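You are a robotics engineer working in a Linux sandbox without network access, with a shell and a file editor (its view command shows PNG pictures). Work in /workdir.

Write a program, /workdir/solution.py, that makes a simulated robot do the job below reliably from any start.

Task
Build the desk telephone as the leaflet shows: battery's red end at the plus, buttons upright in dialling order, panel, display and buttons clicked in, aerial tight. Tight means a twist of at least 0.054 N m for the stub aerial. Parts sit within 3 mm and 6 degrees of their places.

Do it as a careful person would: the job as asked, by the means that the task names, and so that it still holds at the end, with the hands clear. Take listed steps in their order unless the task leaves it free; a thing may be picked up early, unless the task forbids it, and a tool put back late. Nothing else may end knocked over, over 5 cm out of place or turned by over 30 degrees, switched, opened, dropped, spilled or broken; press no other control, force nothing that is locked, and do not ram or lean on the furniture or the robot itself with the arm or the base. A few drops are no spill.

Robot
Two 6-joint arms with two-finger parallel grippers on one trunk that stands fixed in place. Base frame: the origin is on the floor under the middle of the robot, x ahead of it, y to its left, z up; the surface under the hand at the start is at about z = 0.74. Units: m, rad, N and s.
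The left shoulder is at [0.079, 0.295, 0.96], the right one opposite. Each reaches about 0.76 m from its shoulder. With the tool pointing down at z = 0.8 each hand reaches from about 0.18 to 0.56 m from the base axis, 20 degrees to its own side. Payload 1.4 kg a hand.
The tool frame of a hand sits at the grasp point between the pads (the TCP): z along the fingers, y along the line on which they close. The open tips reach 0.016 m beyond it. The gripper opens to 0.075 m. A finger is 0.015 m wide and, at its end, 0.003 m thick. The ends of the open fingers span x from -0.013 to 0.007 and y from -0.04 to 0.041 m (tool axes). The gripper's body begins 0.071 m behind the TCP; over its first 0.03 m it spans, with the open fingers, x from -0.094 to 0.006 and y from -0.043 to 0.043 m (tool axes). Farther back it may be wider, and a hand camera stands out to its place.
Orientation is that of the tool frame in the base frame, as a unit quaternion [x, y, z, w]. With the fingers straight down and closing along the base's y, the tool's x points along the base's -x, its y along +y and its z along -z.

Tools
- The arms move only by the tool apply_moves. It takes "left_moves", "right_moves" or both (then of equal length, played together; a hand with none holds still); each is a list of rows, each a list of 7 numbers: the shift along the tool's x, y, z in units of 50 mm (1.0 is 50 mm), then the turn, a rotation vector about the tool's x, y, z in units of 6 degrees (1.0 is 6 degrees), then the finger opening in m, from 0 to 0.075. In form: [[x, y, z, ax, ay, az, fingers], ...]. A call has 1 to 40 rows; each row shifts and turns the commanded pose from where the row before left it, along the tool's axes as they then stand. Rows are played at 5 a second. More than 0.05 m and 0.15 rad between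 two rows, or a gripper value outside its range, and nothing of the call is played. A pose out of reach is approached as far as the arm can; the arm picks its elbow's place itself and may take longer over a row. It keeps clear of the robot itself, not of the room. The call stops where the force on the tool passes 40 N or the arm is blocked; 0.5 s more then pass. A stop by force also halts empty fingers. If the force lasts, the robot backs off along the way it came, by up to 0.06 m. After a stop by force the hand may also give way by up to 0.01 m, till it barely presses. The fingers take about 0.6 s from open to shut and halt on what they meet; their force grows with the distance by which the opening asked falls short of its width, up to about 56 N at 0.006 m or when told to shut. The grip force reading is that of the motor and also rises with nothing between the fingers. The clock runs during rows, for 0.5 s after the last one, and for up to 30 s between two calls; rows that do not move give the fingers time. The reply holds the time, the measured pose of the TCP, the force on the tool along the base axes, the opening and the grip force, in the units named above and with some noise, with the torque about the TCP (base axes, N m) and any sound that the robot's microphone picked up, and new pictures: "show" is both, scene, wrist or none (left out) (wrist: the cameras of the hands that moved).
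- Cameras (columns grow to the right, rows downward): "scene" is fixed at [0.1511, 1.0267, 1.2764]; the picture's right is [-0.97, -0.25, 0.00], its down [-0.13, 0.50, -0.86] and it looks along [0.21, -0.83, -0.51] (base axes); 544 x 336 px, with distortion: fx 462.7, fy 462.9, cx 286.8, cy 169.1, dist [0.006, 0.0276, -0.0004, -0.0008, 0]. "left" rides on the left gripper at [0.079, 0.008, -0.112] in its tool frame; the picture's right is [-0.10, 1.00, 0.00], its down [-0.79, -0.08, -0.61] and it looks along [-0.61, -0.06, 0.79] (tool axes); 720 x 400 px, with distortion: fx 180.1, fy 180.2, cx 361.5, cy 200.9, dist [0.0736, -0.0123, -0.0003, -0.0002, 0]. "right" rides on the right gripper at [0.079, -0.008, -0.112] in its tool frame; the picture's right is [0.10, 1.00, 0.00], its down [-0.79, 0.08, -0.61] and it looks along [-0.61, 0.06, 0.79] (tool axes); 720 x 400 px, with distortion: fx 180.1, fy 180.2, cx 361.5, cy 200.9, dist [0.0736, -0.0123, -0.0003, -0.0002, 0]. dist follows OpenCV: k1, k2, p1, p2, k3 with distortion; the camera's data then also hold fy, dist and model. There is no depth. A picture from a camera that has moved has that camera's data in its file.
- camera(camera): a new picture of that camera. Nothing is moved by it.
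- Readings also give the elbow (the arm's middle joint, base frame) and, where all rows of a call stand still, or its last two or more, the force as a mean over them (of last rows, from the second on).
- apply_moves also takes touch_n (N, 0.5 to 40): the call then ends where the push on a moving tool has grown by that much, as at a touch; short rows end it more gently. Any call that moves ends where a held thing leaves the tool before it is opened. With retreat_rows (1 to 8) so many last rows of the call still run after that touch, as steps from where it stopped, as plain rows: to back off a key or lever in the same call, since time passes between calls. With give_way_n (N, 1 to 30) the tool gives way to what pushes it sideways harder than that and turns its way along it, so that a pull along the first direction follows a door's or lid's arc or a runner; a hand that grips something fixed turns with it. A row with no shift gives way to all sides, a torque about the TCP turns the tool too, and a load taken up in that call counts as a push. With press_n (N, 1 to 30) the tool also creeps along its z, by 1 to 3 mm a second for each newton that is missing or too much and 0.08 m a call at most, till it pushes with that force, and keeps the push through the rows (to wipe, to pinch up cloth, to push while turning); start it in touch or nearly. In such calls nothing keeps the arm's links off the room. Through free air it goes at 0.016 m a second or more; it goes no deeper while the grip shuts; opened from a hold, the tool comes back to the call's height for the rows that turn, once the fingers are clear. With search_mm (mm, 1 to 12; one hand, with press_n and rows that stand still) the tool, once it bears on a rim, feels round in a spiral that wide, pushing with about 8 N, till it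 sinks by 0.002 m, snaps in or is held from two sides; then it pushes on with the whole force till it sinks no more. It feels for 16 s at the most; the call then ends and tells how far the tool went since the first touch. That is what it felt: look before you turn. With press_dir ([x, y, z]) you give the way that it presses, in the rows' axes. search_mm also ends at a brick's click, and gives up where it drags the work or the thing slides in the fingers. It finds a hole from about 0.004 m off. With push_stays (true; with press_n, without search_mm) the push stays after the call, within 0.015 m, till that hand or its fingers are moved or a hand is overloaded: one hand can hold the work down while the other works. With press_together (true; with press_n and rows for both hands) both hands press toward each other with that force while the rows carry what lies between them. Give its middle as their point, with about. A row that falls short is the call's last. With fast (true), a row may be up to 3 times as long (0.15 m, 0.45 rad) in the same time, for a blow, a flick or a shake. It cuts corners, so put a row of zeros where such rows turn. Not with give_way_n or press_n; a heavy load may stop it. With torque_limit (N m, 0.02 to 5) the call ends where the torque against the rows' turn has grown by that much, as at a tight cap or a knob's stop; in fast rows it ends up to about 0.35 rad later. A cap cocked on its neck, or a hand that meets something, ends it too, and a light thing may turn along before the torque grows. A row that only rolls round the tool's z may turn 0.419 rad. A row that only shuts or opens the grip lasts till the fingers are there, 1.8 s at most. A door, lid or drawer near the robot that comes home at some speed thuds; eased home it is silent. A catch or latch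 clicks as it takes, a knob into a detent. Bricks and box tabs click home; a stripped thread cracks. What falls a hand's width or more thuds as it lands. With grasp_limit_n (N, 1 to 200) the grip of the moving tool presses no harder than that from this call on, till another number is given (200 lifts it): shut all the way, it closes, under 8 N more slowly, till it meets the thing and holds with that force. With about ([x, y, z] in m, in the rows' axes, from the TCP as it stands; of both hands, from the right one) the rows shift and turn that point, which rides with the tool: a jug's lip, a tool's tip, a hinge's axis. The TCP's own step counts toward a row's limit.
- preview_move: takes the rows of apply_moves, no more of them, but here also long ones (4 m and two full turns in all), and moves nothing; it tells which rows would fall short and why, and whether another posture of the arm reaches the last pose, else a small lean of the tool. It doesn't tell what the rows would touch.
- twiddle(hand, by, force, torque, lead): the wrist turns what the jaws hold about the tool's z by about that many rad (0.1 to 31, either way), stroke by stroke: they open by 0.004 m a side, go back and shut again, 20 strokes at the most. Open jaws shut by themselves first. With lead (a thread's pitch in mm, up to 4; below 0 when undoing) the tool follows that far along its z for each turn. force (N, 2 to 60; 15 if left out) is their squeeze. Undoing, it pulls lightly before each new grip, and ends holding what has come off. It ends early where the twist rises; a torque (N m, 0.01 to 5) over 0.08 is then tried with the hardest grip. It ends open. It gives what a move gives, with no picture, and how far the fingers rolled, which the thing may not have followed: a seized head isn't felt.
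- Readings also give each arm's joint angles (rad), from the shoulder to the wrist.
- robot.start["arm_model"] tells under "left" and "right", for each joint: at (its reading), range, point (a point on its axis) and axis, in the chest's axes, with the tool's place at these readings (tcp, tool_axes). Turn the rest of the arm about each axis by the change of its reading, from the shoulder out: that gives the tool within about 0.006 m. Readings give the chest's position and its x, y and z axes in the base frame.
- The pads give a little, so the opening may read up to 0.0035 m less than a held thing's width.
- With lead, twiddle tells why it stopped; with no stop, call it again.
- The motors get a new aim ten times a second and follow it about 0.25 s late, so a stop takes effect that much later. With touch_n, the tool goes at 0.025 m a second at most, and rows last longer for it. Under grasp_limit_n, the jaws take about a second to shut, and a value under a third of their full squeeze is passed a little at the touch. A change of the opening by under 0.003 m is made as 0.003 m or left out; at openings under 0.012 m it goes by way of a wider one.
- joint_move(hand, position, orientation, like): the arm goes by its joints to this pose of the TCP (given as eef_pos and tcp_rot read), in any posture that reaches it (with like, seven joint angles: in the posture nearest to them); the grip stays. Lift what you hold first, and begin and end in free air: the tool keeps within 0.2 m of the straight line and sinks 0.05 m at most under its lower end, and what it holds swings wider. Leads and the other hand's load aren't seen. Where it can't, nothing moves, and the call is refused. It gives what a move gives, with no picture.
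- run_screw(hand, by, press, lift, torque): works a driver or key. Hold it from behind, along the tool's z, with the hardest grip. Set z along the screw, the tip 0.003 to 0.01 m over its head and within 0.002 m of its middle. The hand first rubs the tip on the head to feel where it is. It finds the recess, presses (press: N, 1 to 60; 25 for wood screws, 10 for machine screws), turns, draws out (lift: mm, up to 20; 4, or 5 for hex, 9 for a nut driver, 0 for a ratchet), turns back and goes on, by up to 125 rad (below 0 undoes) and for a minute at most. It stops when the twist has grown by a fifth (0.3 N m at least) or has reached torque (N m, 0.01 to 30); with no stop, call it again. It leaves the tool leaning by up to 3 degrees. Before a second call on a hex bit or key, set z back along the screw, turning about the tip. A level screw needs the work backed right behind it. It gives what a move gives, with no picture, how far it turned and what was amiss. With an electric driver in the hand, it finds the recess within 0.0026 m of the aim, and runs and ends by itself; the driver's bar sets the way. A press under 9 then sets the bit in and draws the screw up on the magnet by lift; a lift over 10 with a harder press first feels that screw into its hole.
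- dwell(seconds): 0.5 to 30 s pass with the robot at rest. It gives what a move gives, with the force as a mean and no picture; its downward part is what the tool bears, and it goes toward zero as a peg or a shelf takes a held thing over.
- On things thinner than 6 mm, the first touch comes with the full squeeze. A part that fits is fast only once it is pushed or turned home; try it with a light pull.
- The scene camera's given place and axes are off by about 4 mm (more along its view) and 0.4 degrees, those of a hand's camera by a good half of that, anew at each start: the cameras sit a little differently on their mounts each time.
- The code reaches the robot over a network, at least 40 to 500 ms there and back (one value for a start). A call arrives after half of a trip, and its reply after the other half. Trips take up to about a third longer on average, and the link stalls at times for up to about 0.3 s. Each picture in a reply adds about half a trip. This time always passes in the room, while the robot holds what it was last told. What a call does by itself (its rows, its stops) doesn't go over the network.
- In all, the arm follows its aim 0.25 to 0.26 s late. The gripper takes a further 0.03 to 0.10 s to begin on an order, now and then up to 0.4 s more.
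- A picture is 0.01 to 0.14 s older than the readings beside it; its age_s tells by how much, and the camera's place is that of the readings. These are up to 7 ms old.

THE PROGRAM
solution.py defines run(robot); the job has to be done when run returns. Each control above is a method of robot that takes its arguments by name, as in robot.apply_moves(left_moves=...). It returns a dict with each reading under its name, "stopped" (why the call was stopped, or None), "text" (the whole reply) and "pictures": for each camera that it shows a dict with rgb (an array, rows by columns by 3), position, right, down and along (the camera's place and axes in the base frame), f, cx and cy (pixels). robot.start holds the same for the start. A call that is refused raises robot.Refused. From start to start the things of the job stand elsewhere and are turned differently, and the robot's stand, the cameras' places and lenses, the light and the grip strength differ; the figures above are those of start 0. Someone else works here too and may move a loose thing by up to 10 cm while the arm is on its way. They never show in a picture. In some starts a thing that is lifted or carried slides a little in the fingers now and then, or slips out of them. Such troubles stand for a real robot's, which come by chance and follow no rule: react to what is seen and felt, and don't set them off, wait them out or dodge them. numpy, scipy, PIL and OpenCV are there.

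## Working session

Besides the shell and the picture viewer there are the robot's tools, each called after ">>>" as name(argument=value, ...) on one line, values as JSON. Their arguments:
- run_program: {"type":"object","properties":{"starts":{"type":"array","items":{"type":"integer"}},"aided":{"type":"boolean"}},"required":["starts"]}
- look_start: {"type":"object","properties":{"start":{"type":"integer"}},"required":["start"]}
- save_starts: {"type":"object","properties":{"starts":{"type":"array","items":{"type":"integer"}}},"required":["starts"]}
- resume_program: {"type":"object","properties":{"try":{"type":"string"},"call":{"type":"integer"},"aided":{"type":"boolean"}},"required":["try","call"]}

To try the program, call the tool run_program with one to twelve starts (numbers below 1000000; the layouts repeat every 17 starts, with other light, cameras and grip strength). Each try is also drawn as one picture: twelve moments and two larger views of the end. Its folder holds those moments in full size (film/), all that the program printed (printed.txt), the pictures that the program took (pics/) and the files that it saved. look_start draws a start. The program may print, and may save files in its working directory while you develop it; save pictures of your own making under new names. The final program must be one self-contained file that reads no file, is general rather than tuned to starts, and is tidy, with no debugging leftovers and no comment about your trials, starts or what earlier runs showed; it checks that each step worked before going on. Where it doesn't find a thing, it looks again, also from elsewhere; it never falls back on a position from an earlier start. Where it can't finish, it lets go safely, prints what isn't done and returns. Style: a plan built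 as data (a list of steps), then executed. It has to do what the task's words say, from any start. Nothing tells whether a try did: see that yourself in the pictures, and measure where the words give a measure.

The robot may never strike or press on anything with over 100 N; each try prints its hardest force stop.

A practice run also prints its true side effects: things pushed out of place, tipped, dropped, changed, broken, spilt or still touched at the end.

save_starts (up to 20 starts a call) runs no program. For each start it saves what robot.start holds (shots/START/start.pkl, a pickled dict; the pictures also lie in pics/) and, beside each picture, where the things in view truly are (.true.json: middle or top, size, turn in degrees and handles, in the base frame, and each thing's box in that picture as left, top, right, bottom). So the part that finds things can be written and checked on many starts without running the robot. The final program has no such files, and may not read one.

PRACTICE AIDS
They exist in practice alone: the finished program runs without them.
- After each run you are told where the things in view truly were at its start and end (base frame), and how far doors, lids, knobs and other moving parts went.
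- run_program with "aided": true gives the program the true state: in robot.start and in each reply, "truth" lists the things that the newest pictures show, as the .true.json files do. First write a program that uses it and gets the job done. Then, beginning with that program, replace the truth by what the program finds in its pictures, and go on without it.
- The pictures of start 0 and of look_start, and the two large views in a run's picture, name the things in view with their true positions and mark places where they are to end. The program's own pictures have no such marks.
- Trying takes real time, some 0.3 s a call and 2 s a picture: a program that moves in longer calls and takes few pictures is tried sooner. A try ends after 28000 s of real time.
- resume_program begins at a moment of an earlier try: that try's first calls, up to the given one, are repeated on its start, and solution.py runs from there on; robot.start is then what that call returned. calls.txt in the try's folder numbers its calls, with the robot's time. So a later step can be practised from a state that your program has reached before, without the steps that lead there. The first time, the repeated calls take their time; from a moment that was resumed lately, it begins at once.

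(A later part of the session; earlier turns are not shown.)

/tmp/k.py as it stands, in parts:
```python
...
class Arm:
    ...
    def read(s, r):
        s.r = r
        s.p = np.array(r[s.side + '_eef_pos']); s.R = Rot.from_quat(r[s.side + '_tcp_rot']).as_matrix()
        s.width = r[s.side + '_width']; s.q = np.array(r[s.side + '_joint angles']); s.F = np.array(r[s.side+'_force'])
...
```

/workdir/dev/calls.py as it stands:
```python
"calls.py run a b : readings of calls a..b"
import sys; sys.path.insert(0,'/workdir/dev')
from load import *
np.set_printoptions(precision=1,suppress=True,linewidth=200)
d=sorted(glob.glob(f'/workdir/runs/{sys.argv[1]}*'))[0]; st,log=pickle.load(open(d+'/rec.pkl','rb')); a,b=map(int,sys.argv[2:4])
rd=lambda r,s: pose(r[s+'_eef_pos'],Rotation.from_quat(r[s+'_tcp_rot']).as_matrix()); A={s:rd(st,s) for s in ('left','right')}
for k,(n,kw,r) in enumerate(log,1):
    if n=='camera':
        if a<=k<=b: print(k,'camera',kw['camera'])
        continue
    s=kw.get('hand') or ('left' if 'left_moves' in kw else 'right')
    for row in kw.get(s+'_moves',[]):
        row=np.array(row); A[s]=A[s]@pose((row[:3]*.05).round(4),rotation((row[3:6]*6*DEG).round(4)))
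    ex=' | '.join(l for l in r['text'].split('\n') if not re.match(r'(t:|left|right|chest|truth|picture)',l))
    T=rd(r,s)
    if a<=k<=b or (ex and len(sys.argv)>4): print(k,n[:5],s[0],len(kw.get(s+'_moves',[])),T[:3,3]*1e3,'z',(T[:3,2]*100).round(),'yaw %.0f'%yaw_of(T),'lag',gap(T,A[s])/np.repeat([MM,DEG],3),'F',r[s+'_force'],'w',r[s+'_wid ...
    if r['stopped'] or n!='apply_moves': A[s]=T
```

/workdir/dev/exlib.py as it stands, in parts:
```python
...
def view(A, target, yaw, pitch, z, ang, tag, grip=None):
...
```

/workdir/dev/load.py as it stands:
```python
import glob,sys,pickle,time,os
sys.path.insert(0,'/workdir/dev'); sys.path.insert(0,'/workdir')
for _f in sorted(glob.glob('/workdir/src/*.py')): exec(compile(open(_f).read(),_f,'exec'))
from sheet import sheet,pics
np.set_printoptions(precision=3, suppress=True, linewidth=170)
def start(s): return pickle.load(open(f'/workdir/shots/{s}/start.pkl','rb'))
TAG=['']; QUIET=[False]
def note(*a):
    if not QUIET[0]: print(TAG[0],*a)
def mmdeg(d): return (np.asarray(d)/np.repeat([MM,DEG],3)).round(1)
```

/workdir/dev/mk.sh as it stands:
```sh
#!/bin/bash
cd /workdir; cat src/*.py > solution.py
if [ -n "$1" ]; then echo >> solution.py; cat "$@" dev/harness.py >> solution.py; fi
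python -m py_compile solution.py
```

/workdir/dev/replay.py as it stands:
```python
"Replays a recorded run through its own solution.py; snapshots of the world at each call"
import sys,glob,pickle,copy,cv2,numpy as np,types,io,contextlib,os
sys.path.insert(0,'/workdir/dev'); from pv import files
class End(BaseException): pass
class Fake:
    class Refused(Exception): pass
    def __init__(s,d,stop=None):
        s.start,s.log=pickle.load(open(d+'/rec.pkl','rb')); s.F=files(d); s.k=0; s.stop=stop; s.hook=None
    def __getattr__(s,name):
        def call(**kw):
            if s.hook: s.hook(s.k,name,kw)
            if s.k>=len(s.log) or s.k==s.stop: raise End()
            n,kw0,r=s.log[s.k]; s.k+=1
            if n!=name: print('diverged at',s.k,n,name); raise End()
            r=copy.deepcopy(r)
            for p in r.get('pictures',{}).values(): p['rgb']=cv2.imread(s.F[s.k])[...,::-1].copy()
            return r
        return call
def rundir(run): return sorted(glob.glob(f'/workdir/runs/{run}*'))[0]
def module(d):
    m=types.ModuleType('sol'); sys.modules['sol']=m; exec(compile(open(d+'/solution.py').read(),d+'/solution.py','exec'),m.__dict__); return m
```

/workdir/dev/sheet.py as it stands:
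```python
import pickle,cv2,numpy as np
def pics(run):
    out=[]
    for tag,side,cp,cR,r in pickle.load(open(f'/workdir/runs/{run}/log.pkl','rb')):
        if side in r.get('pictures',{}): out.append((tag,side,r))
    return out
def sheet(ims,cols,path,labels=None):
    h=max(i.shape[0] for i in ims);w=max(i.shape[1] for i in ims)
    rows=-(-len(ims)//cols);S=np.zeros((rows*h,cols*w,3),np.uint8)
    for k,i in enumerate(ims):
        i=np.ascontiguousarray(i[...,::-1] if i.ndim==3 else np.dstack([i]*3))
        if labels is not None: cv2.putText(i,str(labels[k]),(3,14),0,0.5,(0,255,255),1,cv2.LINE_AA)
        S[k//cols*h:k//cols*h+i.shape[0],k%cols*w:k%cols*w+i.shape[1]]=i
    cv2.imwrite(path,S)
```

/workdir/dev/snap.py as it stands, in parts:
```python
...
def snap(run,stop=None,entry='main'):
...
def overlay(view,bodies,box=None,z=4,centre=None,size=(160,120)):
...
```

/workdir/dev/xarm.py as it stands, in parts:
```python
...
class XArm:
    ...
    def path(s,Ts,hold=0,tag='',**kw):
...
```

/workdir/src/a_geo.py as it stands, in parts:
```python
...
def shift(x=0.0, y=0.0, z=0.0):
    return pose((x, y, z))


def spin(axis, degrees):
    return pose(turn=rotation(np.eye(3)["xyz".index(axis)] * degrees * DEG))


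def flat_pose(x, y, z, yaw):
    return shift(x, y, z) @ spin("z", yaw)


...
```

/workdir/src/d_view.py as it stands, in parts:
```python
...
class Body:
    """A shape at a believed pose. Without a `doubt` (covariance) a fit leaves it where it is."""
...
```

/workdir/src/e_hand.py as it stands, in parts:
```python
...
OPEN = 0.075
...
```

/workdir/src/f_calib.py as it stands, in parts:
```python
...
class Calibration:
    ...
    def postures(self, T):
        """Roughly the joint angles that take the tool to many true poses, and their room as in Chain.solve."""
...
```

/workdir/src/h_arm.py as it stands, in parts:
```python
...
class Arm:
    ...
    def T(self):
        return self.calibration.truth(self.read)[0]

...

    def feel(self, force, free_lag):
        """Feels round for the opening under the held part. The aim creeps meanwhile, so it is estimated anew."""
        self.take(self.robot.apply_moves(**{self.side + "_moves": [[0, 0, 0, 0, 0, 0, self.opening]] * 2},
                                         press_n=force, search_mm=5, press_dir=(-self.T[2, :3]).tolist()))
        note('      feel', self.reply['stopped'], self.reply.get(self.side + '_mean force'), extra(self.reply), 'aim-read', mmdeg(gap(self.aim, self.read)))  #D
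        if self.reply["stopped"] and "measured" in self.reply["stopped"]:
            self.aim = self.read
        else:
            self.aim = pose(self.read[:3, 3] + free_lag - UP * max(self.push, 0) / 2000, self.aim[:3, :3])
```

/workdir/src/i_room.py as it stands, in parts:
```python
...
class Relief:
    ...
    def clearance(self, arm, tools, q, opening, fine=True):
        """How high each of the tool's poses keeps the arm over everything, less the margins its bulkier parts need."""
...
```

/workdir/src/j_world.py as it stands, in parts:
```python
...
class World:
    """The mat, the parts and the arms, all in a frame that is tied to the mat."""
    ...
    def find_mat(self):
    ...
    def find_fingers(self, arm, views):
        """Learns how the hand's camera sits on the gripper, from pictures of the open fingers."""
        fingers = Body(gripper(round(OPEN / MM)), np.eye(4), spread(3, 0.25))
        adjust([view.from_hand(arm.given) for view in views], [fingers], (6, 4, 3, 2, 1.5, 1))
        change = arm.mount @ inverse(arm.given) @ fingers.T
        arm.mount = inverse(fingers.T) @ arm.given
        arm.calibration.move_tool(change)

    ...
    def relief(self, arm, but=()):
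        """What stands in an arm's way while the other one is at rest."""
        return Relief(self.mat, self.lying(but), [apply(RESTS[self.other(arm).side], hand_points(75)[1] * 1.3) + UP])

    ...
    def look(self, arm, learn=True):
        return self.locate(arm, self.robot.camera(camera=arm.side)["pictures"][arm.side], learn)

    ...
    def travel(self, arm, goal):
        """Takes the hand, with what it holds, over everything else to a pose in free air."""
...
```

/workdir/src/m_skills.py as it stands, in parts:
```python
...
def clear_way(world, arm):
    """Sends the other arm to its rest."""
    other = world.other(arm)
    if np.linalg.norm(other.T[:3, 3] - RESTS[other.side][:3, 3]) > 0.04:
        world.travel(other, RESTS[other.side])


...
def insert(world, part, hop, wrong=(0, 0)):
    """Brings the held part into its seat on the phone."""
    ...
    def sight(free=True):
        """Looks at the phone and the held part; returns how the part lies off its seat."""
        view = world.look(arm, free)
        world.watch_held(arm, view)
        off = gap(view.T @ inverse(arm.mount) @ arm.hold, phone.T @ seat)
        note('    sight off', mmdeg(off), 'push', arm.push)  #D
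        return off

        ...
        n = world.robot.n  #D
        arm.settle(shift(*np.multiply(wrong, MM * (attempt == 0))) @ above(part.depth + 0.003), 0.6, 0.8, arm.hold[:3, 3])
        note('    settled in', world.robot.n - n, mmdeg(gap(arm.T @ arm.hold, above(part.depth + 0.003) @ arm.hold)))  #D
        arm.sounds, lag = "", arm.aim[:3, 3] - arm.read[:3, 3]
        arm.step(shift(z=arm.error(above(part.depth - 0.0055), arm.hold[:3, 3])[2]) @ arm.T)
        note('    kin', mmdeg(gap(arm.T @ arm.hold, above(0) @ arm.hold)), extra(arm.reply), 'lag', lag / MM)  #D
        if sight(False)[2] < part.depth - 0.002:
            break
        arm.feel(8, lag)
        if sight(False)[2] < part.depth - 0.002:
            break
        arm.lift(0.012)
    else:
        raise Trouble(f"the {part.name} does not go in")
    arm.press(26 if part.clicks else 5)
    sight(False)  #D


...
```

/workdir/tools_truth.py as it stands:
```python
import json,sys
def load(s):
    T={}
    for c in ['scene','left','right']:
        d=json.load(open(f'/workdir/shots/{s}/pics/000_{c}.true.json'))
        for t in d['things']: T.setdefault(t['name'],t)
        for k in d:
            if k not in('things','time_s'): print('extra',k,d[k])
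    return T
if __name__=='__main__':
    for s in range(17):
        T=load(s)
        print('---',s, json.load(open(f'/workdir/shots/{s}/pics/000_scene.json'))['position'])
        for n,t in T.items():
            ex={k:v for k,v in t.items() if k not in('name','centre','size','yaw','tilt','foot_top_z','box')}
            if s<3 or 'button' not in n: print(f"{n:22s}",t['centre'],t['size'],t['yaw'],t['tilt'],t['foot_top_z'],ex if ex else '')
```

```bash
cd /workdir; for s in 0 34; do grep -v "  phone\|held 0\|^  File\|^    [a-z~^]\|^     *[~^]" runs/016_start$s/notes.txt | cut -c1-330 ; echo; done; python dev/calls.py 016_start17 47 52 | cut -c1-200
```

```text
#14 hop 9.581134187542263e-07 35 None
#16  take base left lean 0 sup 0.79 [ 0.2 -0.4 -0.2 -0.1 -0.  -0. ]
#20    grip [-0.2  0.   0.3  0.1  0.4 -0.3] w 2.7 sup 0.79 [-0.3  0.1  0.5 -0.3 -0.  -0.2] sz 0.55
#25    put z -0.1 -1.37 tilt 1
#30  take speaker left lean 0 sup 0.77 [ 1.6 -0.6 -0.3 -0.4  0.1  4.3]
#35    grip [-0.1  0.1 -1.  -0.1  0.   0.2] w 20.2 sup 0.73 [ 0.2  0.   0.8  0.2  0.  -0. ] sz 0.90
#38     sight off [-1.6 -0.4 22.1 -0.1  0.5  0.7] push -0.1
#40     sight off [ 1.2 -1.1  8.8 -0.2  0.  -0. ] push 1.52
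#43     settled in 3 [ 2.5 -0.1  0.6 -0.2  0.1 -0.2]
#44     kin [ 1.3  1.4  0.3  0.3  0.4 -0.2]  lag [ 1.33  0.59 -1.5 ]
#45     sight off [ 0.6  0.3  0.1  0.3  0.5 -0.2] push 3.12
#46       press 1.5 [-0.74, -1.19, 8.46] [321.2  88.2 772.3] 
#48     sight off [ 1.   1.   0.4  0.2 -0.  -0.4] push 4.3
#50    lag [-3.22  1.52  2.89]
#51    done seated 0.37 free 0.69 [ 1.1  2.   3.1 -0.8 -0.9 -0.3]
#53  take battery left lean 20 sup 0.65 [-0.3  0.7 -0.3  0.   0.2 -0.3]
#57    grip [ 0.5  0.8 -0.8  0.1 -0.6  0.6] w 44.9 sup 0.56 [-0.5  0.6  0.2 -0.2 -0.1  0.2] sz 0.60
#62    put z -1.3 1.21 tilt 3
#66  take battery left lean 1 sup 0.73 [ 0.4  0.6 -0.5  0.6 -0.3 -0.1]
#70    grip [ 0.1 -0.3  0.2 -0.4 -0.2 -0.2] w 30.9 sup 0.82 [-0.5  0.   0.4  0.1 -0.3 -0.2] sz 0.47
#73     sight off [-0.9 -0.4 20.7  0.3 -0.1  0.4] push 0.5
#75     sight off [-0.7  0.1  9.3  0.2  0.  -0.2] push 1.14
#77     settled in 2 [ 0.1  3.2  0.8  0.2  0.1 -0.3]
#78     kin [-0.8  5.1  0.9  0.9  0.1 -0.5]  lag [-0.44 -1.17 -2.01]
#79     sight off [-0.8  4.1  2.2  2.7 -0.  -0.4] push 9.62
#80       feel None [-0.1, -0.68, 9.54] the left tool went since the first touch: [0.001, 0.0022, -0.0002] aim-read [-0.1 -3.3 -4.2 -1.4 -0.8 -1.5]
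#81     sight off [-0.   7.3  3.1  8.3  1.   1.5] push 9.54
#84     sight off [-3.9  3.  13.2  1.   0.   1.3] push 1.09
#87     settled in 3 [ 0.   0.2 -0.1  0.1 -0.1 -0.3]
#88     kin [ 0.1  0.7 -0.8  0.2 -0.2 -0.3]  lag [-3.4   3.46 -5.48]
#89     sight off [ 0.6 -1.1  0.6 -2.8 -0.3 -0.2] push 3.5
#90       press 1.5 [-2.79, 2.19, 9.52] [320.  141.8 772. ] 
#92     sight off [ 0.8 -1.1  0.5 -2.8 -0.3 -0.2] push 6.5
#94    lag [-9.79  8.1  -2.75]
#95    done seated 0.51 free 0.74 [-0.4  0.3 -0.4  3.6 -0.7 -0. ]
#98  take board right lean 20 sup 0.73 [-0.3  2.  -0.4  0.3 -0.2 -0.1]
#102    grip [ 0.1 -0.2  0.6 -0.3 -0.   0.2] w 26.7 sup 0.71 [-2.7 -0.   2.   0.   0.  -0.2] sz 0.75
#105     sight off [-0.4 -2.8 25.7 -0.1  0.3  0.7] push 1.2
#107     sight off [ 1.  -1.9 11.9  0.1 -0.1  0.2] push 1.05
#113     settled in 6 [-1.9  0.9 -0.8 -0.2  0.  -0.1]
#114     kin [-1.6  2.1  6.3 -0.1 -0.1 -0.1]  lag [1.3  1.43 0.74]
#115     sight off [-0.5  3.3  6.8  0.  -0.  -0.1] push 6.41
#116       feel None [-0.54, 0.12, 9.0] the right tool went since the first touch: [0.0008, 0.0022, -0.0027] aim-read [-2.2  2.2 -0.6 -4.6 -0.7 -0.4]
#117     sight off [ 0.1  7.4  4.4  3.7  0.6 -0.1] push 9.0
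#119     sight off [ 0.4  7.4  4.4  3.8  0.6 -0.1] push 7.1
#121    lag [ 0.84 27.34 12.85]
#122    done seated 0.21 free 0.57 [-0.7 -0.9  1.3  1.6 -0.4 -1.7]
#123 Traceback (most recent call last):
<run_path>.Trouble: the right arm was held up: out of reach


#14 hop 2.8374301309050197e-07 35 None
#16  take base left lean 1 sup 0.68 [ 0.3 -0.  -0.5 -0.1  0.   0. ]
#20    grip [ 0.2  0.2  0.1  0.   0.6 -0.3] w 2.7 sup 0.69 [-0.3  0.2  0.7 -0.4  0.  -0.2] sz 0.55
#25    put z 0.1 -1.05 tilt 1
#30  take speaker left lean 0 sup 0.70 [-0.3 -0.6  0.  -0.5  0.1  1.7]
#34    grip [ 0.7 -0.1  1.2  0.1  0.1  0.1] w 19.9 sup 0.63 [-0.2  0.   0.3  0.1 -0.1  0. ] sz 0.88
#37     sight off [-2.   0.1 22.8 -0.1  0.5  0.4] push 0.3
#39     sight off [ 0.1 -1.   7.3 -0.4 -0.  -0.1] push 1.17
#42     settled in 3 [ 3.4  0.3 -0.4 -0.6 -0.  -0.2]
#43     kin [ 3.   1.4  2.5 -0.1 -0.1 -0.2]  lag [ 1.4   0.31 -0.46]
#44     sight off [ 2.7  0.4  3.2  0.  -0.1 -0.3] push 9.62
#45       feel None [-1.33, -0.53, 9.56] the left tool went since the first touch: [0.0023, 0.0005, -0.0001] aim-read [ 1.3  1.3 -4.  -1.9 -0.2  0.2]
#46     sight off [ 5.2  1.9  3.   2.3 -0.6 -0.7] push 9.56
#49     sight off [-0.2  1.3 14.2  0.9 -0.1 -0.1] push 1.37
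#53     settled in 4 [-0.6  0.   0.2 -0.1  0.1  0.2]
#54     kin [-0.5  0.1 -0.4 -0.2  0.2  0.3]  lag [-0.14  7.35 -3.44]
#55     sight off [-0.1  0.3 -0.3 -0.1  0.2  0.4] push 3.24
#56       press 1.5 [0.33, 0.14, 6.9] [325.9  84.1 774. ] 
#58     sight off [-0.2  0.4 -0.5 -0.2  0.2  0.4] push 3.9
#60    lag [-4.01 11.89 -0.03]
#61    done seated 0.43 free 0.78 [ 0.4  2.2  3.8 -1.2 -0.2 -0.5]
#63  take battery left lean 20 sup 0.56 [-0.3  0.4 -0.1 -0.1 -0.  -0.5]
#68    grip [-0.2  0.1  0.9  0.5 -0.2  0.4] w 44.9 sup 0.52 [-0.1  0.6  0.3 -0.2 -0.   0.2] sz 0.52
#71     sight off [ 1.5 -5.1 18.6  0.3  2.6 -0.6] push 1.2
#73     sight off [-2.3 -2.4  8.  -0.4  0.9 -0.1] push -2.36
#77     settled in 4 [ 0.2  2.6  0.4 -0.3 -0.2  0.4]
#78     kin [-2.3  3.   1.4 -0.1  0.3  0.4]  lag [ 0.22  9.32 -4.55]
#79     sight off [-1.1  4.   2.3  0.   0.2  0.6] push 5.46
#80       feel None [1.09, 0.47, 9.51] the left tool went since the first touch: [-0.0001, 0.0026, -0.0011] aim-read [ 0.9  4.6 -4.8 -0.2 -4.  -2.5]
#81     sight off [-2.6  6.7  1.5  0.4  3.8  3.2] push 9.51
#83     sight off [-2.9  6.9  1.5  0.4  3.8  3.2] push 11.4
#85    lag [-17.65   9.72   7.08]
#86    done seated 0.38 free 0.69 [ 1.5  0.5  0.5 -1.2 -2.8  0.3]
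#89  take board right lean 21 sup 0.60 [ 0.4 -1.3 -0.5  0.4 -0.1  0.2]
#94    grip [ 0.2 -1.  -0.3  0.   0.4  0.1] w 26.7 sup 0.55 [-0.9 -0.   1.4 -0.   0.6  0.3] sz 0.92
#97     sight off [ 2.7 -2.4 26.2 -0.1 -0.2  0.6] push 1.1
#99     sight off [ 1.6  3.9 12.4  0.  -0.1 -0.1] push 1.14
#101     settled in 2 [-2.   1.8  1.3 -0.1  0.1 -0.2]
#102     kin [-0.9  2.3  5.5  0.1 -0.1 -0.3]  lag [ 0.71  0.38 -1.78]
#103     sight off [-1.   4.6  6.   0.3 -0.1 -0.1] push 6.05
#104       feel stopped in row 2 (right hand): it sank and bears again, or is held from two sides; the commanded pose is now the measured one [-0.27, 0.4, 8.85] the right tool went since the first touch: [0.0033, -0.0017, -0.0071] | stopped in row 2 (right hand): it sank and bears again, or is held from two sides; the commanded 
#105     sight off [ 2.5  4.1 -0.5  2.3 -0.1  0.3] push 8.85
#107     sight off [ 2.5  4.1 -0.6  2.3 -0.1  0.3] push 3.7
#109    lag [-2.52 -2.14  4.74]
#110    done seated 0.40 free 0.63 [ 0.1  1.6 -1.4 -0.7  0.3  0.2]
#113  take panel left lean 0 sup 0.54 [-0.3 -0.6 -0.4 -0.   0.2 -0. ]
#118    grip [ 0.3  0.5  0.4 -0.1  0.  -0.2] w 39.2 sup 0.53 [ 1.3  0.1 -0.2 -0.1  0.  -0.3] sz 0.39
#121     sight off [ 19.7 -16.9  17.3  -0.6  -0.8   2.3] push -1.0
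#123     sight off [-3.9  0.   6.5  0.8  1.3  0.7] push -2.29
#128     settled in 5 [ 2.4 -1.9  1.5 -0.4 -0.5 -0.2]
#129     kin [-0.4 -2.4  1.5 -0.3  0.1 -0.4]  lag [-18.69   5.18  -1.06]
#130     sight off [ 0.2 -1.6  3.1 -0.5 -0.1 -0.1] push 3.52
#131       feel None [-1.24, 0.56, 8.33] the left tool went since the first touch: [0.0003, -0.0036, -0.0015] aim-read [-16.3   9.8  -1.   -1.3   1.3  -3. ]
#132     sight off [ 0.4 -5.2  1.5 -2.1  0.2 -0. ] push 8.33
#133       press 4.0 [4.44, -2.57, 14.4] [428.7 109.1 796.4] 
#134       press 7.9 [-3.56, 1.82, 19.06] [428.9 109.6 795. ] 
#135       press 10.2 [-5.37, 2.2, 22.9] [429.1 110.1 794.5] 
#136       press 11.7 [-1.89, -0.12, 25.71] [428.8 109.8 794.3] 
#138     sight off [ 0.3 -5.2  1.5 -1.9  0.1 -0. ] push 8.1
#140    lag [-31.98  15.06  -3.4 ]
#141    done seated 0.13 free 0.18 [-0.2 -0.2 -0.4  1.4  0.5 -0. ]
#143 Traceback (most recent call last):
<run_path>.Trouble: something is in the left hand's way


47 apply l 1 [319.7  72.3 801.2] z [   3.   -8. -100.] yaw 88 lag [ 1.9 -2.2 -2.8 -0.7 -0.5 -0. ] F [0.4, -0.3, -1.5] w 0.0268 
48 camera left
49 apply l 17 [212.8 354.4 791.7] z [-27.   8. -96.] yaw 159 lag [-1.3 -0.2 -0.3 -0.7  0.4 -0.4] F [0.3, 0.7, 0.5] w 0.0579 
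50 camera left
51 apply l 3 [207.2 350.6 773.3] z [-28.   9. -96.] yaw 160 lag [-1.6 -0.9  0.3 -0.8  0.3 -0.3] F [-0.4, 1.1, 2.0] w 0.0579 
52 apply l 8 [205.  352.2 768.2] z [-29.  11. -95.] yaw 160 lag [-4.5  0.5  5.7  0.2  1.4 -0.1] F [3.5, -4.9, 16.7] w 0.0576 
```

```bash
cd /workdir; grep  "#4[0-9]\|#5[0-9]" runs/016_start17/notes.txt | cut -c1-200; cat > /tmp/t2.py <<'E'
import sys; sys.path.insert(0,'/workdir/dev')
from snap import *
ims=[]
for run,ns,name in (('016_start17',[50],'battery'),('016_start0',[53,57],'battery'),('016_start0',[51,35,38],'speaker')):
    m,S=snap(run)
    for n in ns:
        s=S[n]; T=s.tool@s.hold if s.held==name else s.T[name]; b=m.Body(s.shape[name],T); s.view.blockers=[]
        ims.append(overlay(s.view,[b],z=4,centre=T[:3,3],size=(120,100)))
sheet(ims,3,'/tmp/a.png')
E
python /tmp/t2.py; python - <<'E'
import sys; sys.path.insert(0,'/workdir')
from tools_truth import load
for n,t in load(0).items():
    if 'nine' in n or 'zero' in n or 'hash' in n: print(n,t['centre'],t['yaw'])
E
```

```text
#40     settled in 1 [ 2.6  0.   0.3 -0.4  0.1  0.2]
#41     kin [ 0.9  2.1 -1.   0.1  0.4  0.3]  lag [ 1.67  0.52 -1.57]
#42       phone 0.76 n 666 gain 0.02 [ 1.   1.  -0.4] [ 0.1  0.3  0.1 -0.  -0.1  0. ] cam [-0.3 -1.   0.5  0.1  0.1 -0.2]
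#42       held 0.46 -> 0.62 [-0.6  0.3 -0.4 -0.1 -3.4  0. ]
#42     sight off [ 0.9 -0.2  0.2 -3.3  0.3  0. ] push 3.68
#43       press 1.5 [-2.88, 1.53, 6.72] [331.9  84.1 773.3] 
#45       phone 0.76 n 652 gain 0.00 [0. 0. 0.] [ 0.1  0.   0.1 -0.  -0.1  0. ] cam [ 0.1 -0.1  0.6  0.1  0.1 -0.1]
#45       held 0.64 -> 0.66 [ 0.1  0.2 -0.3 -0.1 -0.4  0. ]
#45     sight off [ 0.9 -0.1  0.2 -3.3  0.2 -0. ] push 3.4
#47    lag [-1.87  2.2   2.78]
#48       phone 0.75 n 710 gain 0.00 [0. 0. 0.] [ 0.   0.1  0.2  0.  -0.   0. ] cam [ 0.2 -0.2 -0.9  0.  -0.  -0.1]
#48    done seated 0.52 free 0.68 [ 0.7  0.9  2.3 -1.4 -0.5  0.3]
#50       phone 0.79 n 342 gain 0.25 [ 1.   5.  -0.4] [-0.2  7.9  0.  -0.   0.  -0.1] cam [-0.9 -1.3 -1.3 -0.4 -0.5  0.2]
#50  take battery left lean 20 sup 0.42 [-5.4 -6.2  0.1 -0.1 -0.2  0.4]
#52 Traceback (most recent call last):
```

View /tmp/a.png

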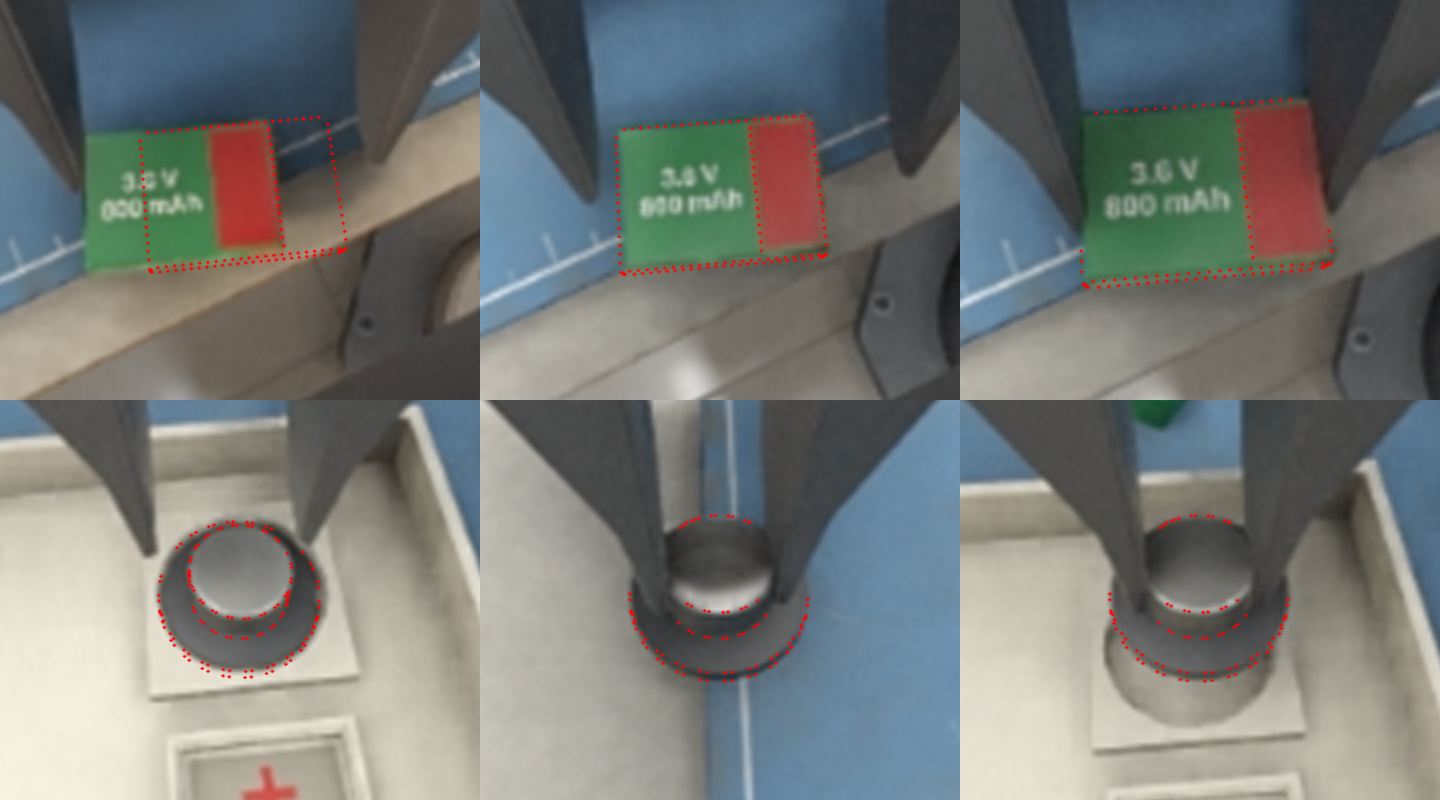

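```bash
cd /workdir; python - <<'E'
p='src/h_arm.py'; s=open(p).read(); s=s[:s.index('\n    def feel(')]; open(p,'w').write(s)
p='src/m_skills.py'; s=open(p).read()
s=s.replace('''        arm.feel(8, lag)
        if sight(False)[2] < part.depth - 0.002:
            break
''',''); open(p,'w').write(s)
E
cat > src/n_survey.py <<'E'


# ---------------------------------------------------------------- looking round

# For the right hand, and mirrored for the left: from the mat's middle ahead and sideways (m), height, yaw, pitch
SURVEY = [(-0.06, -0.26, 0.89, 0, -10), (0.0, -0.34, 0.86, -60, 0), (0.03, -0.30, 0.85, 10, 20),
          (-0.03, -0.29, 0.85, 85, -10), (-0.09, -0.16, 0.85, -60, -15), (0.02, -0.12, 0.85, 25, 10),
          (-0.06, -0.06, 0.86, 75, -5)]


def viewpoint(world, arm, ahead, sideways, height, yaw, pitch):
    """The tool's pose for a look at the mat, drawn toward the shoulder as far as the reach demands."""
    wanted = flat_pose(*(world.mat.T[:2, 3] + [ahead, sideways]), height, yaw) @ spin("y", 180 - pitch)
    homeward = np.r_[0.33, arm.chain.points[0, 1], height] - wanted[:3, 3]
    poses = np.array([shift(*share * homeward) @ wanted for share in np.linspace(0, 1, 21)])
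    q, room = arm.calibration.postures(poses)
    free = world.relief(arm).clearance(arm, poses, q, OPEN, False)
    return poses[np.argmax((room > 0.1) & (free > 0.02))]


def look_round(world, arm, stops):
    """Pictures from several viewpoints, with the fingers open."""
    clear_way(world, arm)
    arm.opening, mirror, views = OPEN, -1 if arm.side == "left" else 1, []
    for ahead, sideways, height, yaw, pitch in stops:
        world.travel(arm, viewpoint(world, arm, ahead, sideways * mirror, height, yaw * mirror, pitch))
        views.append(world.look(arm))
    return views
E
cat > dev/ex12.py <<'E'
def main(robot):
    W = World(robot); W.find_mat()
    for side in ('left', 'right'):
        arm = W.arms[side]; vs = look_round(W, arm, SURVEY); W.find_fingers(arm, vs)
    for y in (-0.08, -0.18, -0.28):
        for yaw in (-80, 0, 100): look_round(W, arm, [(-0.05, y, 0.815, yaw, 10)])
E
dev/mk.sh dev/ex12.py
```

```text
(no output)
```

>>> run_program(starts=[17,18,19,20,21,22,23,24,25], aided=true)

```text
start 17: the program ran to its end; ended at 104 s after 48 calls; force stops 0; side effects: none; picture: runs/017_start17/film.png
truly, at the start (base frame, m): telephone base middle [0.381, 0.135, 0.758], turned -94.0 degrees; phone cell pack middle [0.211, 0.363, 0.752], turned -109.0 degrees; round loudspeaker middle [0.425, 0.558, 0.753], turned -55.0 degrees; main circuit board middle [0.498, -0.075, 0.759], turned -90.0 degrees; cordless handset middle [0.365, 0.448, 0.764], turned -90.0 degrees; keypad panel middle [0.365, 0.33, 0.758], turned -90.0 degrees; display unit middle [0.509, -0.261, 0.755], turned -55.0 degrees; number one button middle [0.273, -0.199, 0.753], turned -132.0 degrees; number two button middle [0.344, -0.098, 0.753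], turned 53.0 degrees; number three button middle [0.231, -0.085, 0.753], turned -68.0 degrees; number four button middle [0.364, -0.175, 0.753], turned 78.0 degrees; number five button middle [0.31, -0.082, 0.754], turned -97.0 degrees; number six button middle [0.414, -0.03, 0.754], turned -82.0 degrees; call button middle [0.324, 0.002, 0.753], turned 57.0 degrees; number seven button middle [0.38, -0.123, 0.753], turned 91.0 degrees; number eight button middle [0.232, 0.058, 0.753], turned 148.0 degrees
truly, at the end (base frame, m): telephone base middle [0.381, 0.135, 0.758], turned -94.0 degrees; phone cell pack middle [0.211, 0.363, 0.752], turned -109.0 degrees; round loudspeaker middle [0.425, 0.558, 0.753], turned -55.0 degrees; main circuit board middle [0.498, -0.075, 0.759], turned -90.0 degrees; cordless handset middle [0.365, 0.448, 0.764], turned -90.0 degrees; keypad panel middle [0.365, 0.33, 0.758], turned -90.0 degrees; display unit middle [0.509, -0.261, 0.755], turned -55.0 degrees; number one button middle [0.273, -0.199, 0.753], turned -132.0 degrees; number two button middle [0.344, -0.098, 0.753], turned 53.0 degrees; number four button middle [0.364, -0.175, 0.753], turned 78.0 degrees; number five button middle [0.31, -0.082, 0.754], turned -97.0 degrees; number six button middle [0.414, -0.03, 0.754], turned -82.0 degrees; call button middle [0.324, 0.002, 0.753], turned 57.0 degrees; number seven button middle [0.38, -0.123, 0.753], turned 91.0 degrees; number eight button middle [0.232, 0.058, 0.753], turned 148.0 degrees; number nine button middle [0.31, -0.186, 0.754], turned -83.0 degrees
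calls 48 cpu 4

start 18: the program ran to its end; ended at 2 s after 1 calls; force stops 0; side effects: none; picture: runs/017_start18/film.png
truly, at the start (base frame, m): telephone base middle [0.515, 0.08, 0.758], turned -90.0 degrees; phone cell pack middle [0.389, 0.358, 0.752], turned -96.0 degrees; round loudspeaker middle [0.45, 0.416, 0.753], turned 118.0 degrees; main circuit board middle [0.648, -0.125, 0.759], turned -90.0 degrees; cordless handset middle [0.587, 0.402, 0.764], turned -96.0 degrees; keypad panel middle [0.515, 0.28, 0.758], turned -90.0 degrees; display unit middle [0.413, -0.329, 0.755], turned 43.0 degrees; number one button middle [0.395, -0.244, 0.753], turned -166.0 degrees; number two button middle [0.512, -0.132, 0.754], turned -86.0 degrees; number three button middle [0.376, -0.12, 0.753], turned 81.0 degrees; number four button middle [0.496, -0.263, 0.753], turned 172.0 degrees; number five button middle [0.46, -0.132, 0.754], turned -97.0 degrees; number six button middle [0.565, -0.041, 0.753], turned 99.0 degrees; call button middle [0.46, -0.08, 0.754], turned -87.0 degrees; number seven button middle [0.532, -0.187, 0.753], turned -42.0 degrees; number eight button middle [0.361, -0.008, 0.753], turned -34.0 degrees
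truly, at the end (base frame, m): telephone base middle [0.515, 0.08, 0.758], turned -90.0 degrees; phone cell pack middle [0.389, 0.358, 0.752], turned -96.0 degrees; round loudspeaker middle [0.45, 0.416, 0.753], turned 118.0 degrees; main circuit board middle [0.648, -0.125, 0.759], turned -90.0 degrees; cordless handset middle [0.587, 0.402, 0.764], turned -96.0 degrees; keypad panel middle [0.515, 0.28, 0.758], turned -90.0 degrees; display unit middle [0.413, -0.329, 0.755], turned 43.0 degrees; number one button middle [0.395, -0.244, 0.753], turned -166.0 degrees; number two button middle [0.512, -0.132, 0.754], turned -86.0 degrees; number three button middle [0.376, -0.12, 0.753], turned 81.0 degrees; number four button middle [0.496, -0.263, 0.753], turned 172.0 degrees; number five button middle [0.46, -0.132, 0.754], turned -97.0 degrees; number six button middle [0.565, -0.041, 0.753], turned 99.0 degrees; call button middle [0.46, -0.08, 0.754], turned -87.0 degrees; number seven button middle [0.532, -0.187, 0.753], turned -42.0 degrees; number eight button middle [0.361, -0.008, 0.753], turned -34.0 degrees
and(aims + [arm.calibration.reading(goal)])
    ~~~~~~~~~~~^^^^^^^^^^^^^^^^^^^^^^^^^^^^^^^^^^^^^^^^
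  File "solution.py", line 901, in command
    raise Trouble(f"the {self.side} arm was held up: {self.reply['stopped'] or 'out of reach'}")
<run_path>.Trouble: the right arm was held up: out of reach

calls 1 cpu 1

start 19: the program ran to its end; ended at 104 s after 48 calls; force stops 0; side effects: none; picture: runs/017_start19/film.png
truly, at the start (base frame, m): telephone base middle [0.465, -0.02, 0.758], turned -90.0 degrees; phone cell pack middle [0.364, 0.308, 0.752], turned -77.0 degrees; round loudspeaker middle [0.325, 0.38, 0.753], turned -3.0 degrees; main circuit board middle [0.598, -0.225, 0.759], turned -90.0 degrees; cordless handset middle [0.505, 0.387, 0.764], turned 72.0 degrees; keypad panel middle [0.465, 0.18, 0.758], turned -90.0 degrees; display unit middle [0.445, -0.392, 0.755], turned -179.0 degrees; number one button middle [0.332, -0.33, 0.753], turned 50.0 degrees; number two button middle [0.478, -0.233, 0.753], turned 171.0 degrees; number three button middle [0.373, -0.252, 0.753], turned 176.0 degrees; number four button middle [0.448, -0.318, 0.753], turned -178.0 degrees; number five button middle [0.41, -0.232, 0.754], turned -97.0 degrees; number six button middle [0.5, -0.155, 0.753], turned 7.0 degrees; call button middle [0.393, -0.161, 0.753], turned 106.0 degrees; number seven button middle [0.462, -0.284, 0.754], turned -96.0 degrees; number eight button middle [0.317, -0.157, 0.753], turned 28.0 degrees
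truly, at the end (base frame, m): telephone base middle [0.465, -0.02, 0.758], turned -90.0 degrees; phone cell pack middle [0.364, 0.308, 0.752], turned -77.0 degrees; round loudspeaker middle [0.325, 0.38, 0.753], turned -3.0 degrees; main circuit board middle [0.598, -0.225, 0.759], turned -90.0 degrees; cordless handset middle [0.505, 0.387, 0.764], turned 72.0 degrees; keypad panel middle [0.465, 0.18, 0.758], turned -90.0 degrees; display unit middle [0.445, -0.392, 0.755], turned -179.0 degrees; number one button middle [0.332, -0.33, 0.753], turned 50.0 degrees; number two button middle [0.478, -0.233, 0.753], turned 171.0 degrees; number three button middle [0.373, -0.252, 0.753], turned 176.0 degrees; number four button middle [0.448, -0.318, 0.753], turned -178.0 degrees; number five button middle [0.41, -0.232, 0.754], turned -97.0 degrees; number six button middle [0.5, -0.155, 0.753], turned 7.0 degrees; call button middle [0.393, -0.161, 0.753], turned 106.0 degrees; number seven button middle [0.462, -0.284, 0.754], turned -96.0 degrees; number eight button middle [0.317, -0.157, 0.753], turned 28.0 degrees
calls 48 cpu 4

start 20: the program ran to its end; ended at 106 s after 48 calls; force stops 0; side effects: none; picture: runs/017_start20/film.png
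truly, at the start (base frame, m): telephone base middle [0.507, 0.075, 0.758], turned 158.0 degrees; phone cell pack middle [0.521, 0.404, 0.752], turned -23.0 degrees; round loudspeaker middle [0.44, 0.477, 0.753], turned -159.0 degrees; main circuit board middle [0.648, -0.125, 0.759], turned -90.0 degrees; cordless handset middle [0.619, 0.472, 0.764], turned -19.0 degrees; keypad panel middle [0.515, 0.28, 0.758], turned -90.0 degrees; display unit middle [0.659, -0.239, 0.755], turned -96.0 degrees; number one button middle [0.428, -0.218, 0.753], turned -85.0 degrees; number two button middle [0.531, -0.124, 0.753], turned 75.0 degrees; number three button middle [0.408, -0.132, 0.754], turned -91.0 degrees; number four button middle [0.542, -0.23, 0.753], turned -115.0 degrees; number five button middle [0.46, -0.132, 0.754], turned -97.0 degrees; number six button middle [0.586, -0.082, 0.753], turned 174.0 degrees; call button middle [0.46, -0.08, 0.754], turned -87.0 degrees; number seven button middle [0.512, -0.184, 0.754], turned -96.0 degrees; number eight button middle [0.343, -0.003, 0.75], turned 164.0 degrees
truly, at the end (base frame, m): telephone base middle [0.507, 0.075, 0.758], turned 158.0 degrees; phone cell pack middle [0.521, 0.404, 0.752], turned -23.0 degrees; round loudspeaker middle [0.44, 0.477, 0.753], turned -159.0 degrees; main circuit board middle [0.648, -0.125, 0.759], turned -90.0 degrees; cordless handset middle [0.619, 0.472, 0.764], turned -19.0 degrees; keypad panel middle [0.515, 0.28, 0.758], turned -90.0 degrees; display unit middle [0.659, -0.239, 0.755], turned -96.0 degrees; number one button middle [0.428, -0.218, 0.753], turned -85.0 degrees; number two button middle [0.531, -0.124, 0.753], turned 75.0 degrees; number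 three button middle [0.408, -0.132, 0.754], turned -91.0 degrees; number four button middle [0.542, -0.23, 0.753], turned -115.0 degrees; number five button middle [0.46, -0.132, 0.754], turned -97.0 degrees; number six button middle [0.586, -0.082, 0.753], turned 174.0 degrees; call button middle [0.46, -0.08, 0.754], turned -87.0 degrees; number seven button middle [0.512, -0.184, 0.754], turned -96.0 degrees; number eight button middle [0.343, -0.003, 0.75], turned 164.0 degrees
calls 48 cpu 4

start 21: the program ran to its end; ended at 100 s after 48 calls; force stops 0; side effects: none; picture: runs/017_start21/film.png
truly, at the start (base frame, m): telephone base middle [0.465, -0.07, 0.758], turned -90.0 degrees; phone cell pack middle [0.324, 0.216, 0.752], turned -137.0 degrees; round loudspeaker middle [0.302, 0.042, 0.753], turned -168.0 degrees; main circuit board middle [0.598, -0.275, 0.759], turned -90.0 degrees; cordless handset middle [0.513, 0.286, 0.764], turned -50.0 degrees; keypad panel middle [0.465, 0.13, 0.758], turned -90.0 degrees; display unit middle [0.624, -0.441, 0.755], turned -72.0 degrees; number one button middle [0.342, -0.386, 0.753], turned -18.0 degrees; number two button middle [0.462, -0.282, 0.754], turned -86.0 degrees; number three button middle [0.345, -0.267, 0.753], turned -108.0 degrees; number four button middle [0.462, -0.386, 0.754], turned -89.0 degrees; number five button middle [0.41, -0.282, 0.754], turned -97.0 degrees; number six button middle [0.512, -0.252, 0.753], turned 7.0 degrees; call button middle [0.41, -0.23, 0.754], turned -87.0 degrees; number seven button middle [0.462, -0.334, 0.754], turned -96.0 degrees; number eight button middle [0.338, -0.151, 0.753], turned -150.0 degrees
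truly, at the end (base frame, m): telephone base middle [0.465, -0.07, 0.758], turned -90.0 degrees; phone cell pack middle [0.324, 0.216, 0.752], turned -137.0 degrees; round loudspeaker middle [0.302, 0.042, 0.753], turned -168.0 degrees; main circuit board middle [0.598, -0.275, 0.759], turned -90.0 degrees; cordless handset middle [0.513, 0.286, 0.764], turned -50.0 degrees; keypad panel middle [0.465, 0.13, 0.758], turned -90.0 degrees; display unit middle [0.624, -0.441, 0.755], turned -72.0 degrees; number one button middle [0.342, -0.386, 0.753], turned -18.0 degrees; number two button middle [0.462, -0.282, 0.754], turned -86.0 degrees; number three button middle [0.345, -0.267, 0.753], turned -108.0 degrees; number four button middle [0.462, -0.386, 0.754], turned -89.0 degrees; number five button middle [0.41, -0.282, 0.754], turned -97.0 degrees; number six button middle [0.512, -0.252, 0.753], turned 7.0 degrees; call button middle [0.41, -0.23, 0.754], turned -87.0 degrees; number seven button middle [0.462, -0.334, 0.754], turned -96.0 degrees; number eight button middle [0.338, -0.151, 0.753], turned -150.0 degrees
calls 48 cpu 4

start 22: the program ran to its end; ended at 101 s after 48 calls; force stops 0; side effects: none; picture: runs/017_start22/film.png
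truly, at the start (base frame, m): telephone base middle [0.49, 0.085, 0.758], turned -2.0 degrees; phone cell pack middle [0.379, 0.391, 0.752], turned -25.0 degrees; round loudspeaker middle [0.328, 0.477, 0.753], turned -16.0 degrees; main circuit board middle [0.545, -0.139, 0.759], turned -90.0 degrees; cordless handset middle [0.265, 0.356, 0.764], turned -175.0 degrees; keypad panel middle [0.411, 0.266, 0.758], turned -90.0 degrees; display unit middle [0.351, -0.322, 0.755], turned -18.0 degrees; number one button middle [0.305, -0.25, 0.754], turned -94.0 degrees; number two button middle [0.409, -0.146, 0.754], turned -86.0 degrees; number three button middle [0.314, -0.176, 0.753], turned 26.0 degrees; number four button middle [0.452, -0.227, 0.753], turned 120.0 degrees; number five button middle [0.379, -0.148, 0.753], turned 103.0 degrees; number six button middle [0.472, -0.077, 0.753], turned 111.0 degrees; call button middle [0.385, -0.057, 0.753], turned 37.0 degrees; number seven button middle [0.409, -0.198, 0.754], turned -96.0 degrees; number eight button middle [0.253, -0.055, 0.753], turned -89.0 degrees
truly, at the end (base frame, m): telephone base middle [0.49, 0.085, 0.758], turned -2.0 degrees; phone cell pack middle [0.379, 0.391, 0.752], turned -25.0 degrees; round loudspeaker middle [0.328, 0.477, 0.753], turned -16.0 degrees; main circuit board middle [0.545, -0.139, 0.759], turned -90.0 degrees; cordless handset middle [0.265, 0.356, 0.764], turned -175.0 degrees; keypad panel middle [0.411, 0.266, 0.758], turned -90.0 degrees; display unit middle [0.351, -0.322, 0.755], turned -18.0 degrees; number one button middle [0.305, -0.25, 0.754], turned -94.0 degrees; number two button middle [0.409, -0.146, 0.754], turned -86.0 degrees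; number three button middle [0.314, -0.176, 0.753], turned 26.0 degrees; number four button middle [0.452, -0.227, 0.753], turned 120.0 degrees; number five button middle [0.379, -0.148, 0.753], turned 103.0 degrees; number six button middle [0.472, -0.077, 0.753], turned 111.0 degrees; call button middle [0.385, -0.057, 0.753], turned 37.0 degrees; number seven button middle [0.409, -0.198, 0.754], turned -96.0 degrees; number eight button middle [0.253, -0.055, 0.753], turned -89.0 degrees
calls 48 cpu 4

start 23: the program ran to its end; ended at 101 s after 48 calls; force stops 0; side effects: none; picture: runs/017_start23/film.png
truly, at the start (base frame, m): telephone base middle [0.365, 0.08, 0.758], turned -90.0 degrees; phone cell pack middle [0.465, 0.479, 0.752], turned 137.0 degrees; round loudspeaker middle [0.211, 0.512, 0.753], turned -23.0 degrees; main circuit board middle [0.498, -0.125, 0.759], turned -90.0 degrees; cordless handset middle [0.334, 0.402, 0.764], turned 92.0 degrees; keypad panel middle [0.365, 0.28, 0.758], turned -90.0 degrees; display unit middle [0.479, -0.312, 0.755], turned 9.0 degrees; number one button middle [0.258, -0.236, 0.754], turned -94.0 degrees; number two button middle [0.362, -0.132, 0.754], turned -86.0 degrees; number three button middle [0.258, -0.132, 0.754], turned -91.0 degrees; number four button middle [0.362, -0.236, 0.754], turned -89.0 degrees; number five button middle [0.31, -0.132, 0.754], turned -97.0 degrees; number six button middle [0.43, -0.088, 0.753], turned 103.0 degrees; call button middle [0.28, -0.039, 0.753], turned 12.0 degrees; number seven button middle [0.362, -0.184, 0.754], turned -96.0 degrees; number eight button middle [0.202, -0.107, 0.752], turned -43.0 degrees
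truly, at the end (base frame, m): telephone base middle [0.365, 0.08, 0.758], turned -90.0 degrees; phone cell pack middle [0.465, 0.479, 0.752], turned 137.0 degrees; main circuit board middle [0.498, -0.125, 0.759], turned -90.0 degrees; cordless handset middle [0.334, 0.402, 0.764], turned 92.0 degrees; keypad panel middle [0.365, 0.28, 0.758], turned -90.0 degrees; display unit middle [0.479, -0.312, 0.755], turned 9.0 degrees; number one button middle [0.258, -0.236, 0.754], turned -94.0 degrees; number two button middle [0.362, -0.132, 0.754], turned -86.0 degrees; number three button middle [0.258, -0.132, 0.754], turned -91.0 degrees; number four button middle [0.362, -0.236, 0.754], turned -89.0 degrees; number five button middle [0.31, -0.132, 0.754], turned -97.0 degrees; number six button middle [0.43, -0.088, 0.753], turned 103.0 degrees; call button middle [0.28, -0.039, 0.753], turned 12.0 degrees; number seven button middle [0.362, -0.184, 0.754], turned -96.0 degrees; number eight button middle [0.202, -0.107, 0.752], turned -43.0 degrees; number nine button middle [0.31, -0.236, 0.754], turned -83.0 degrees
calls 48 cpu 4

start 24: the program ran to its end; ended at 99 s after 48 calls; force stops 0; side effects: none; picture: runs/017_start24/film.png
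truly, at the start (base frame, m): telephone base middle [0.465, 0.03, 0.758], turned -90.0 degrees; phone cell pack middle [0.353, 0.434, 0.752], turned 20.0 degrees; round loudspeaker middle [0.321, 0.265, 0.753], turned 138.0 degrees; main circuit board middle [0.598, -0.175, 0.759], turned -90.0 degrees; cordless handset middle [0.585, 0.386, 0.764], turned 40.0 degrees; keypad panel middle [0.465, 0.23, 0.758], turned -90.0 degrees; display unit middle [0.384, -0.387, 0.755], turned 102.0 degrees; number one button middle [0.358, -0.286, 0.754], turned -94.0 degrees; number two button middle [0.448, -0.191, 0.753], turned -43.0 degrees; number three button middle [0.361, -0.2, 0.753], turned 95.0 degrees; number four button middle [0.496, -0.261, 0.753], turned 149.0 degrees; number five button middle [0.41, -0.182, 0.754], turned -97.0 degrees; number six button middle [0.519, -0.115, 0.753], turned 15.0 degrees; call button middle [0.384, -0.135, 0.753], turned 172.0 degrees; number seven button middle [0.488, -0.219, 0.753], turned 172.0 degrees; number eight button middle [0.306, -0.047, 0.753], turned -41.0 degrees
truly, at the end (base frame, m): telephone base middle [0.465, 0.03, 0.758], turned -90.0 degrees; phone cell pack middle [0.353, 0.434, 0.752], turned 20.0 degrees; round loudspeaker middle [0.321, 0.265, 0.753], turned 138.0 degrees; main circuit board middle [0.598, -0.175, 0.759], turned -90.0 degrees; cordless handset middle [0.585, 0.386, 0.764], turned 40.0 degrees; keypad panel middle [0.465, 0.23, 0.758], turned -90.0 degrees; display unit middle [0.384, -0.387, 0.755], turned 102.0 degrees; number one button middle [0.358, -0.286, 0.754], turned -94.0 degrees; number two button middle [0.448, -0.191, 0.753], turned -43.0 degrees; number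 three button middle [0.361, -0.2, 0.753], turned 95.0 degrees; number four button middle [0.496, -0.261, 0.753], turned 149.0 degrees; number five button middle [0.41, -0.182, 0.754], turned -97.0 degrees; number six button middle [0.519, -0.115, 0.753], turned 15.0 degrees; call button middle [0.384, -0.135, 0.753], turned 172.0 degrees; number seven button middle [0.488, -0.219, 0.753], turned 172.0 degrees; number eight button middle [0.306, -0.047, 0.753], turned -41.0 degrees
calls 48 cpu 4

start 25: the program ran to its end; ended at 103 s after 48 calls; force stops 0; side effects: none; picture: runs/017_start25/film.png
truly, at the start (base frame, m): telephone base middle [0.44, -0.032, 0.758], turned -176.0 degrees; phone cell pack middle [0.395, 0.295, 0.752], turned -51.0 degrees; round loudspeaker middle [0.495, 0.417, 0.751], turned 0.0 degrees; main circuit board middle [0.648, -0.225, 0.759], turned -90.0 degrees; cordless handset middle [0.515, 0.298, 0.764], turned -90.0 degrees; keypad panel middle [0.515, 0.18, 0.758], turned -90.0 degrees; display unit middle [0.625, -0.35, 0.755], turned -75.0 degrees; number one button middle [0.408, -0.336, 0.754], turned -94.0 degrees; number two button middle [0.512, -0.232, 0.754], turned -86.0 degrees; number three button middle [0.424, -0.22, 0.753], turned -33.0 degrees; number four button middle [0.546, -0.328, 0.753], turned 2.0 degrees; number five button middle [0.46, -0.232, 0.754], turned -97.0 degrees; number six button middle [0.589, -0.149, 0.753], turned -163.0 degrees; call button middle [0.46, -0.18, 0.754], turned -87.0 degrees; number seven button middle [0.5, -0.28, 0.753], turned 111.0 degrees; number eight button middle [0.362, -0.177, 0.753], turned -82.0 degrees
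truly, at the end (base frame, m): telephone base middle [0.44, -0.032, 0.758], turned -176.0 degrees; phone cell pack middle [0.395, 0.295, 0.752], turned -51.0 degrees; round loudspeaker middle [0.495, 0.417, 0.751], turned 0.0 degrees; main circuit board middle [0.648, -0.225, 0.759], turned -90.0 degrees; cordless handset middle [0.515, 0.298, 0.764], turned -90.0 degrees; keypad panel middle [0.515, 0.18, 0.758], turned -90.0 degrees; display unit middle [0.625, -0.35, 0.755], turned -75.0 degrees; number one button middle [0.408, -0.336, 0.754], turned -94.0 degrees; number two button middle [0.512, -0.232, 0.754], turned -86.0 degrees; number three button middle [0.424, -0.22, 0.753], turned -33.0 degrees; number four button middle [0.546, -0.328, 0.753], turned 2.0 degrees; number five button middle [0.46, -0.232, 0.754], turned -97.0 degrees; number six button middle [0.589, -0.149, 0.753], turned -163.0 degrees; call button middle [0.46, -0.18, 0.754], turned -87.0 degrees; number seven button middle [0.5, -0.28, 0.753], turned 111.0 degrees; number eight button middle [0.362, -0.177, 0.753], turned -82.0 degrees
calls 48 cpu 4
```

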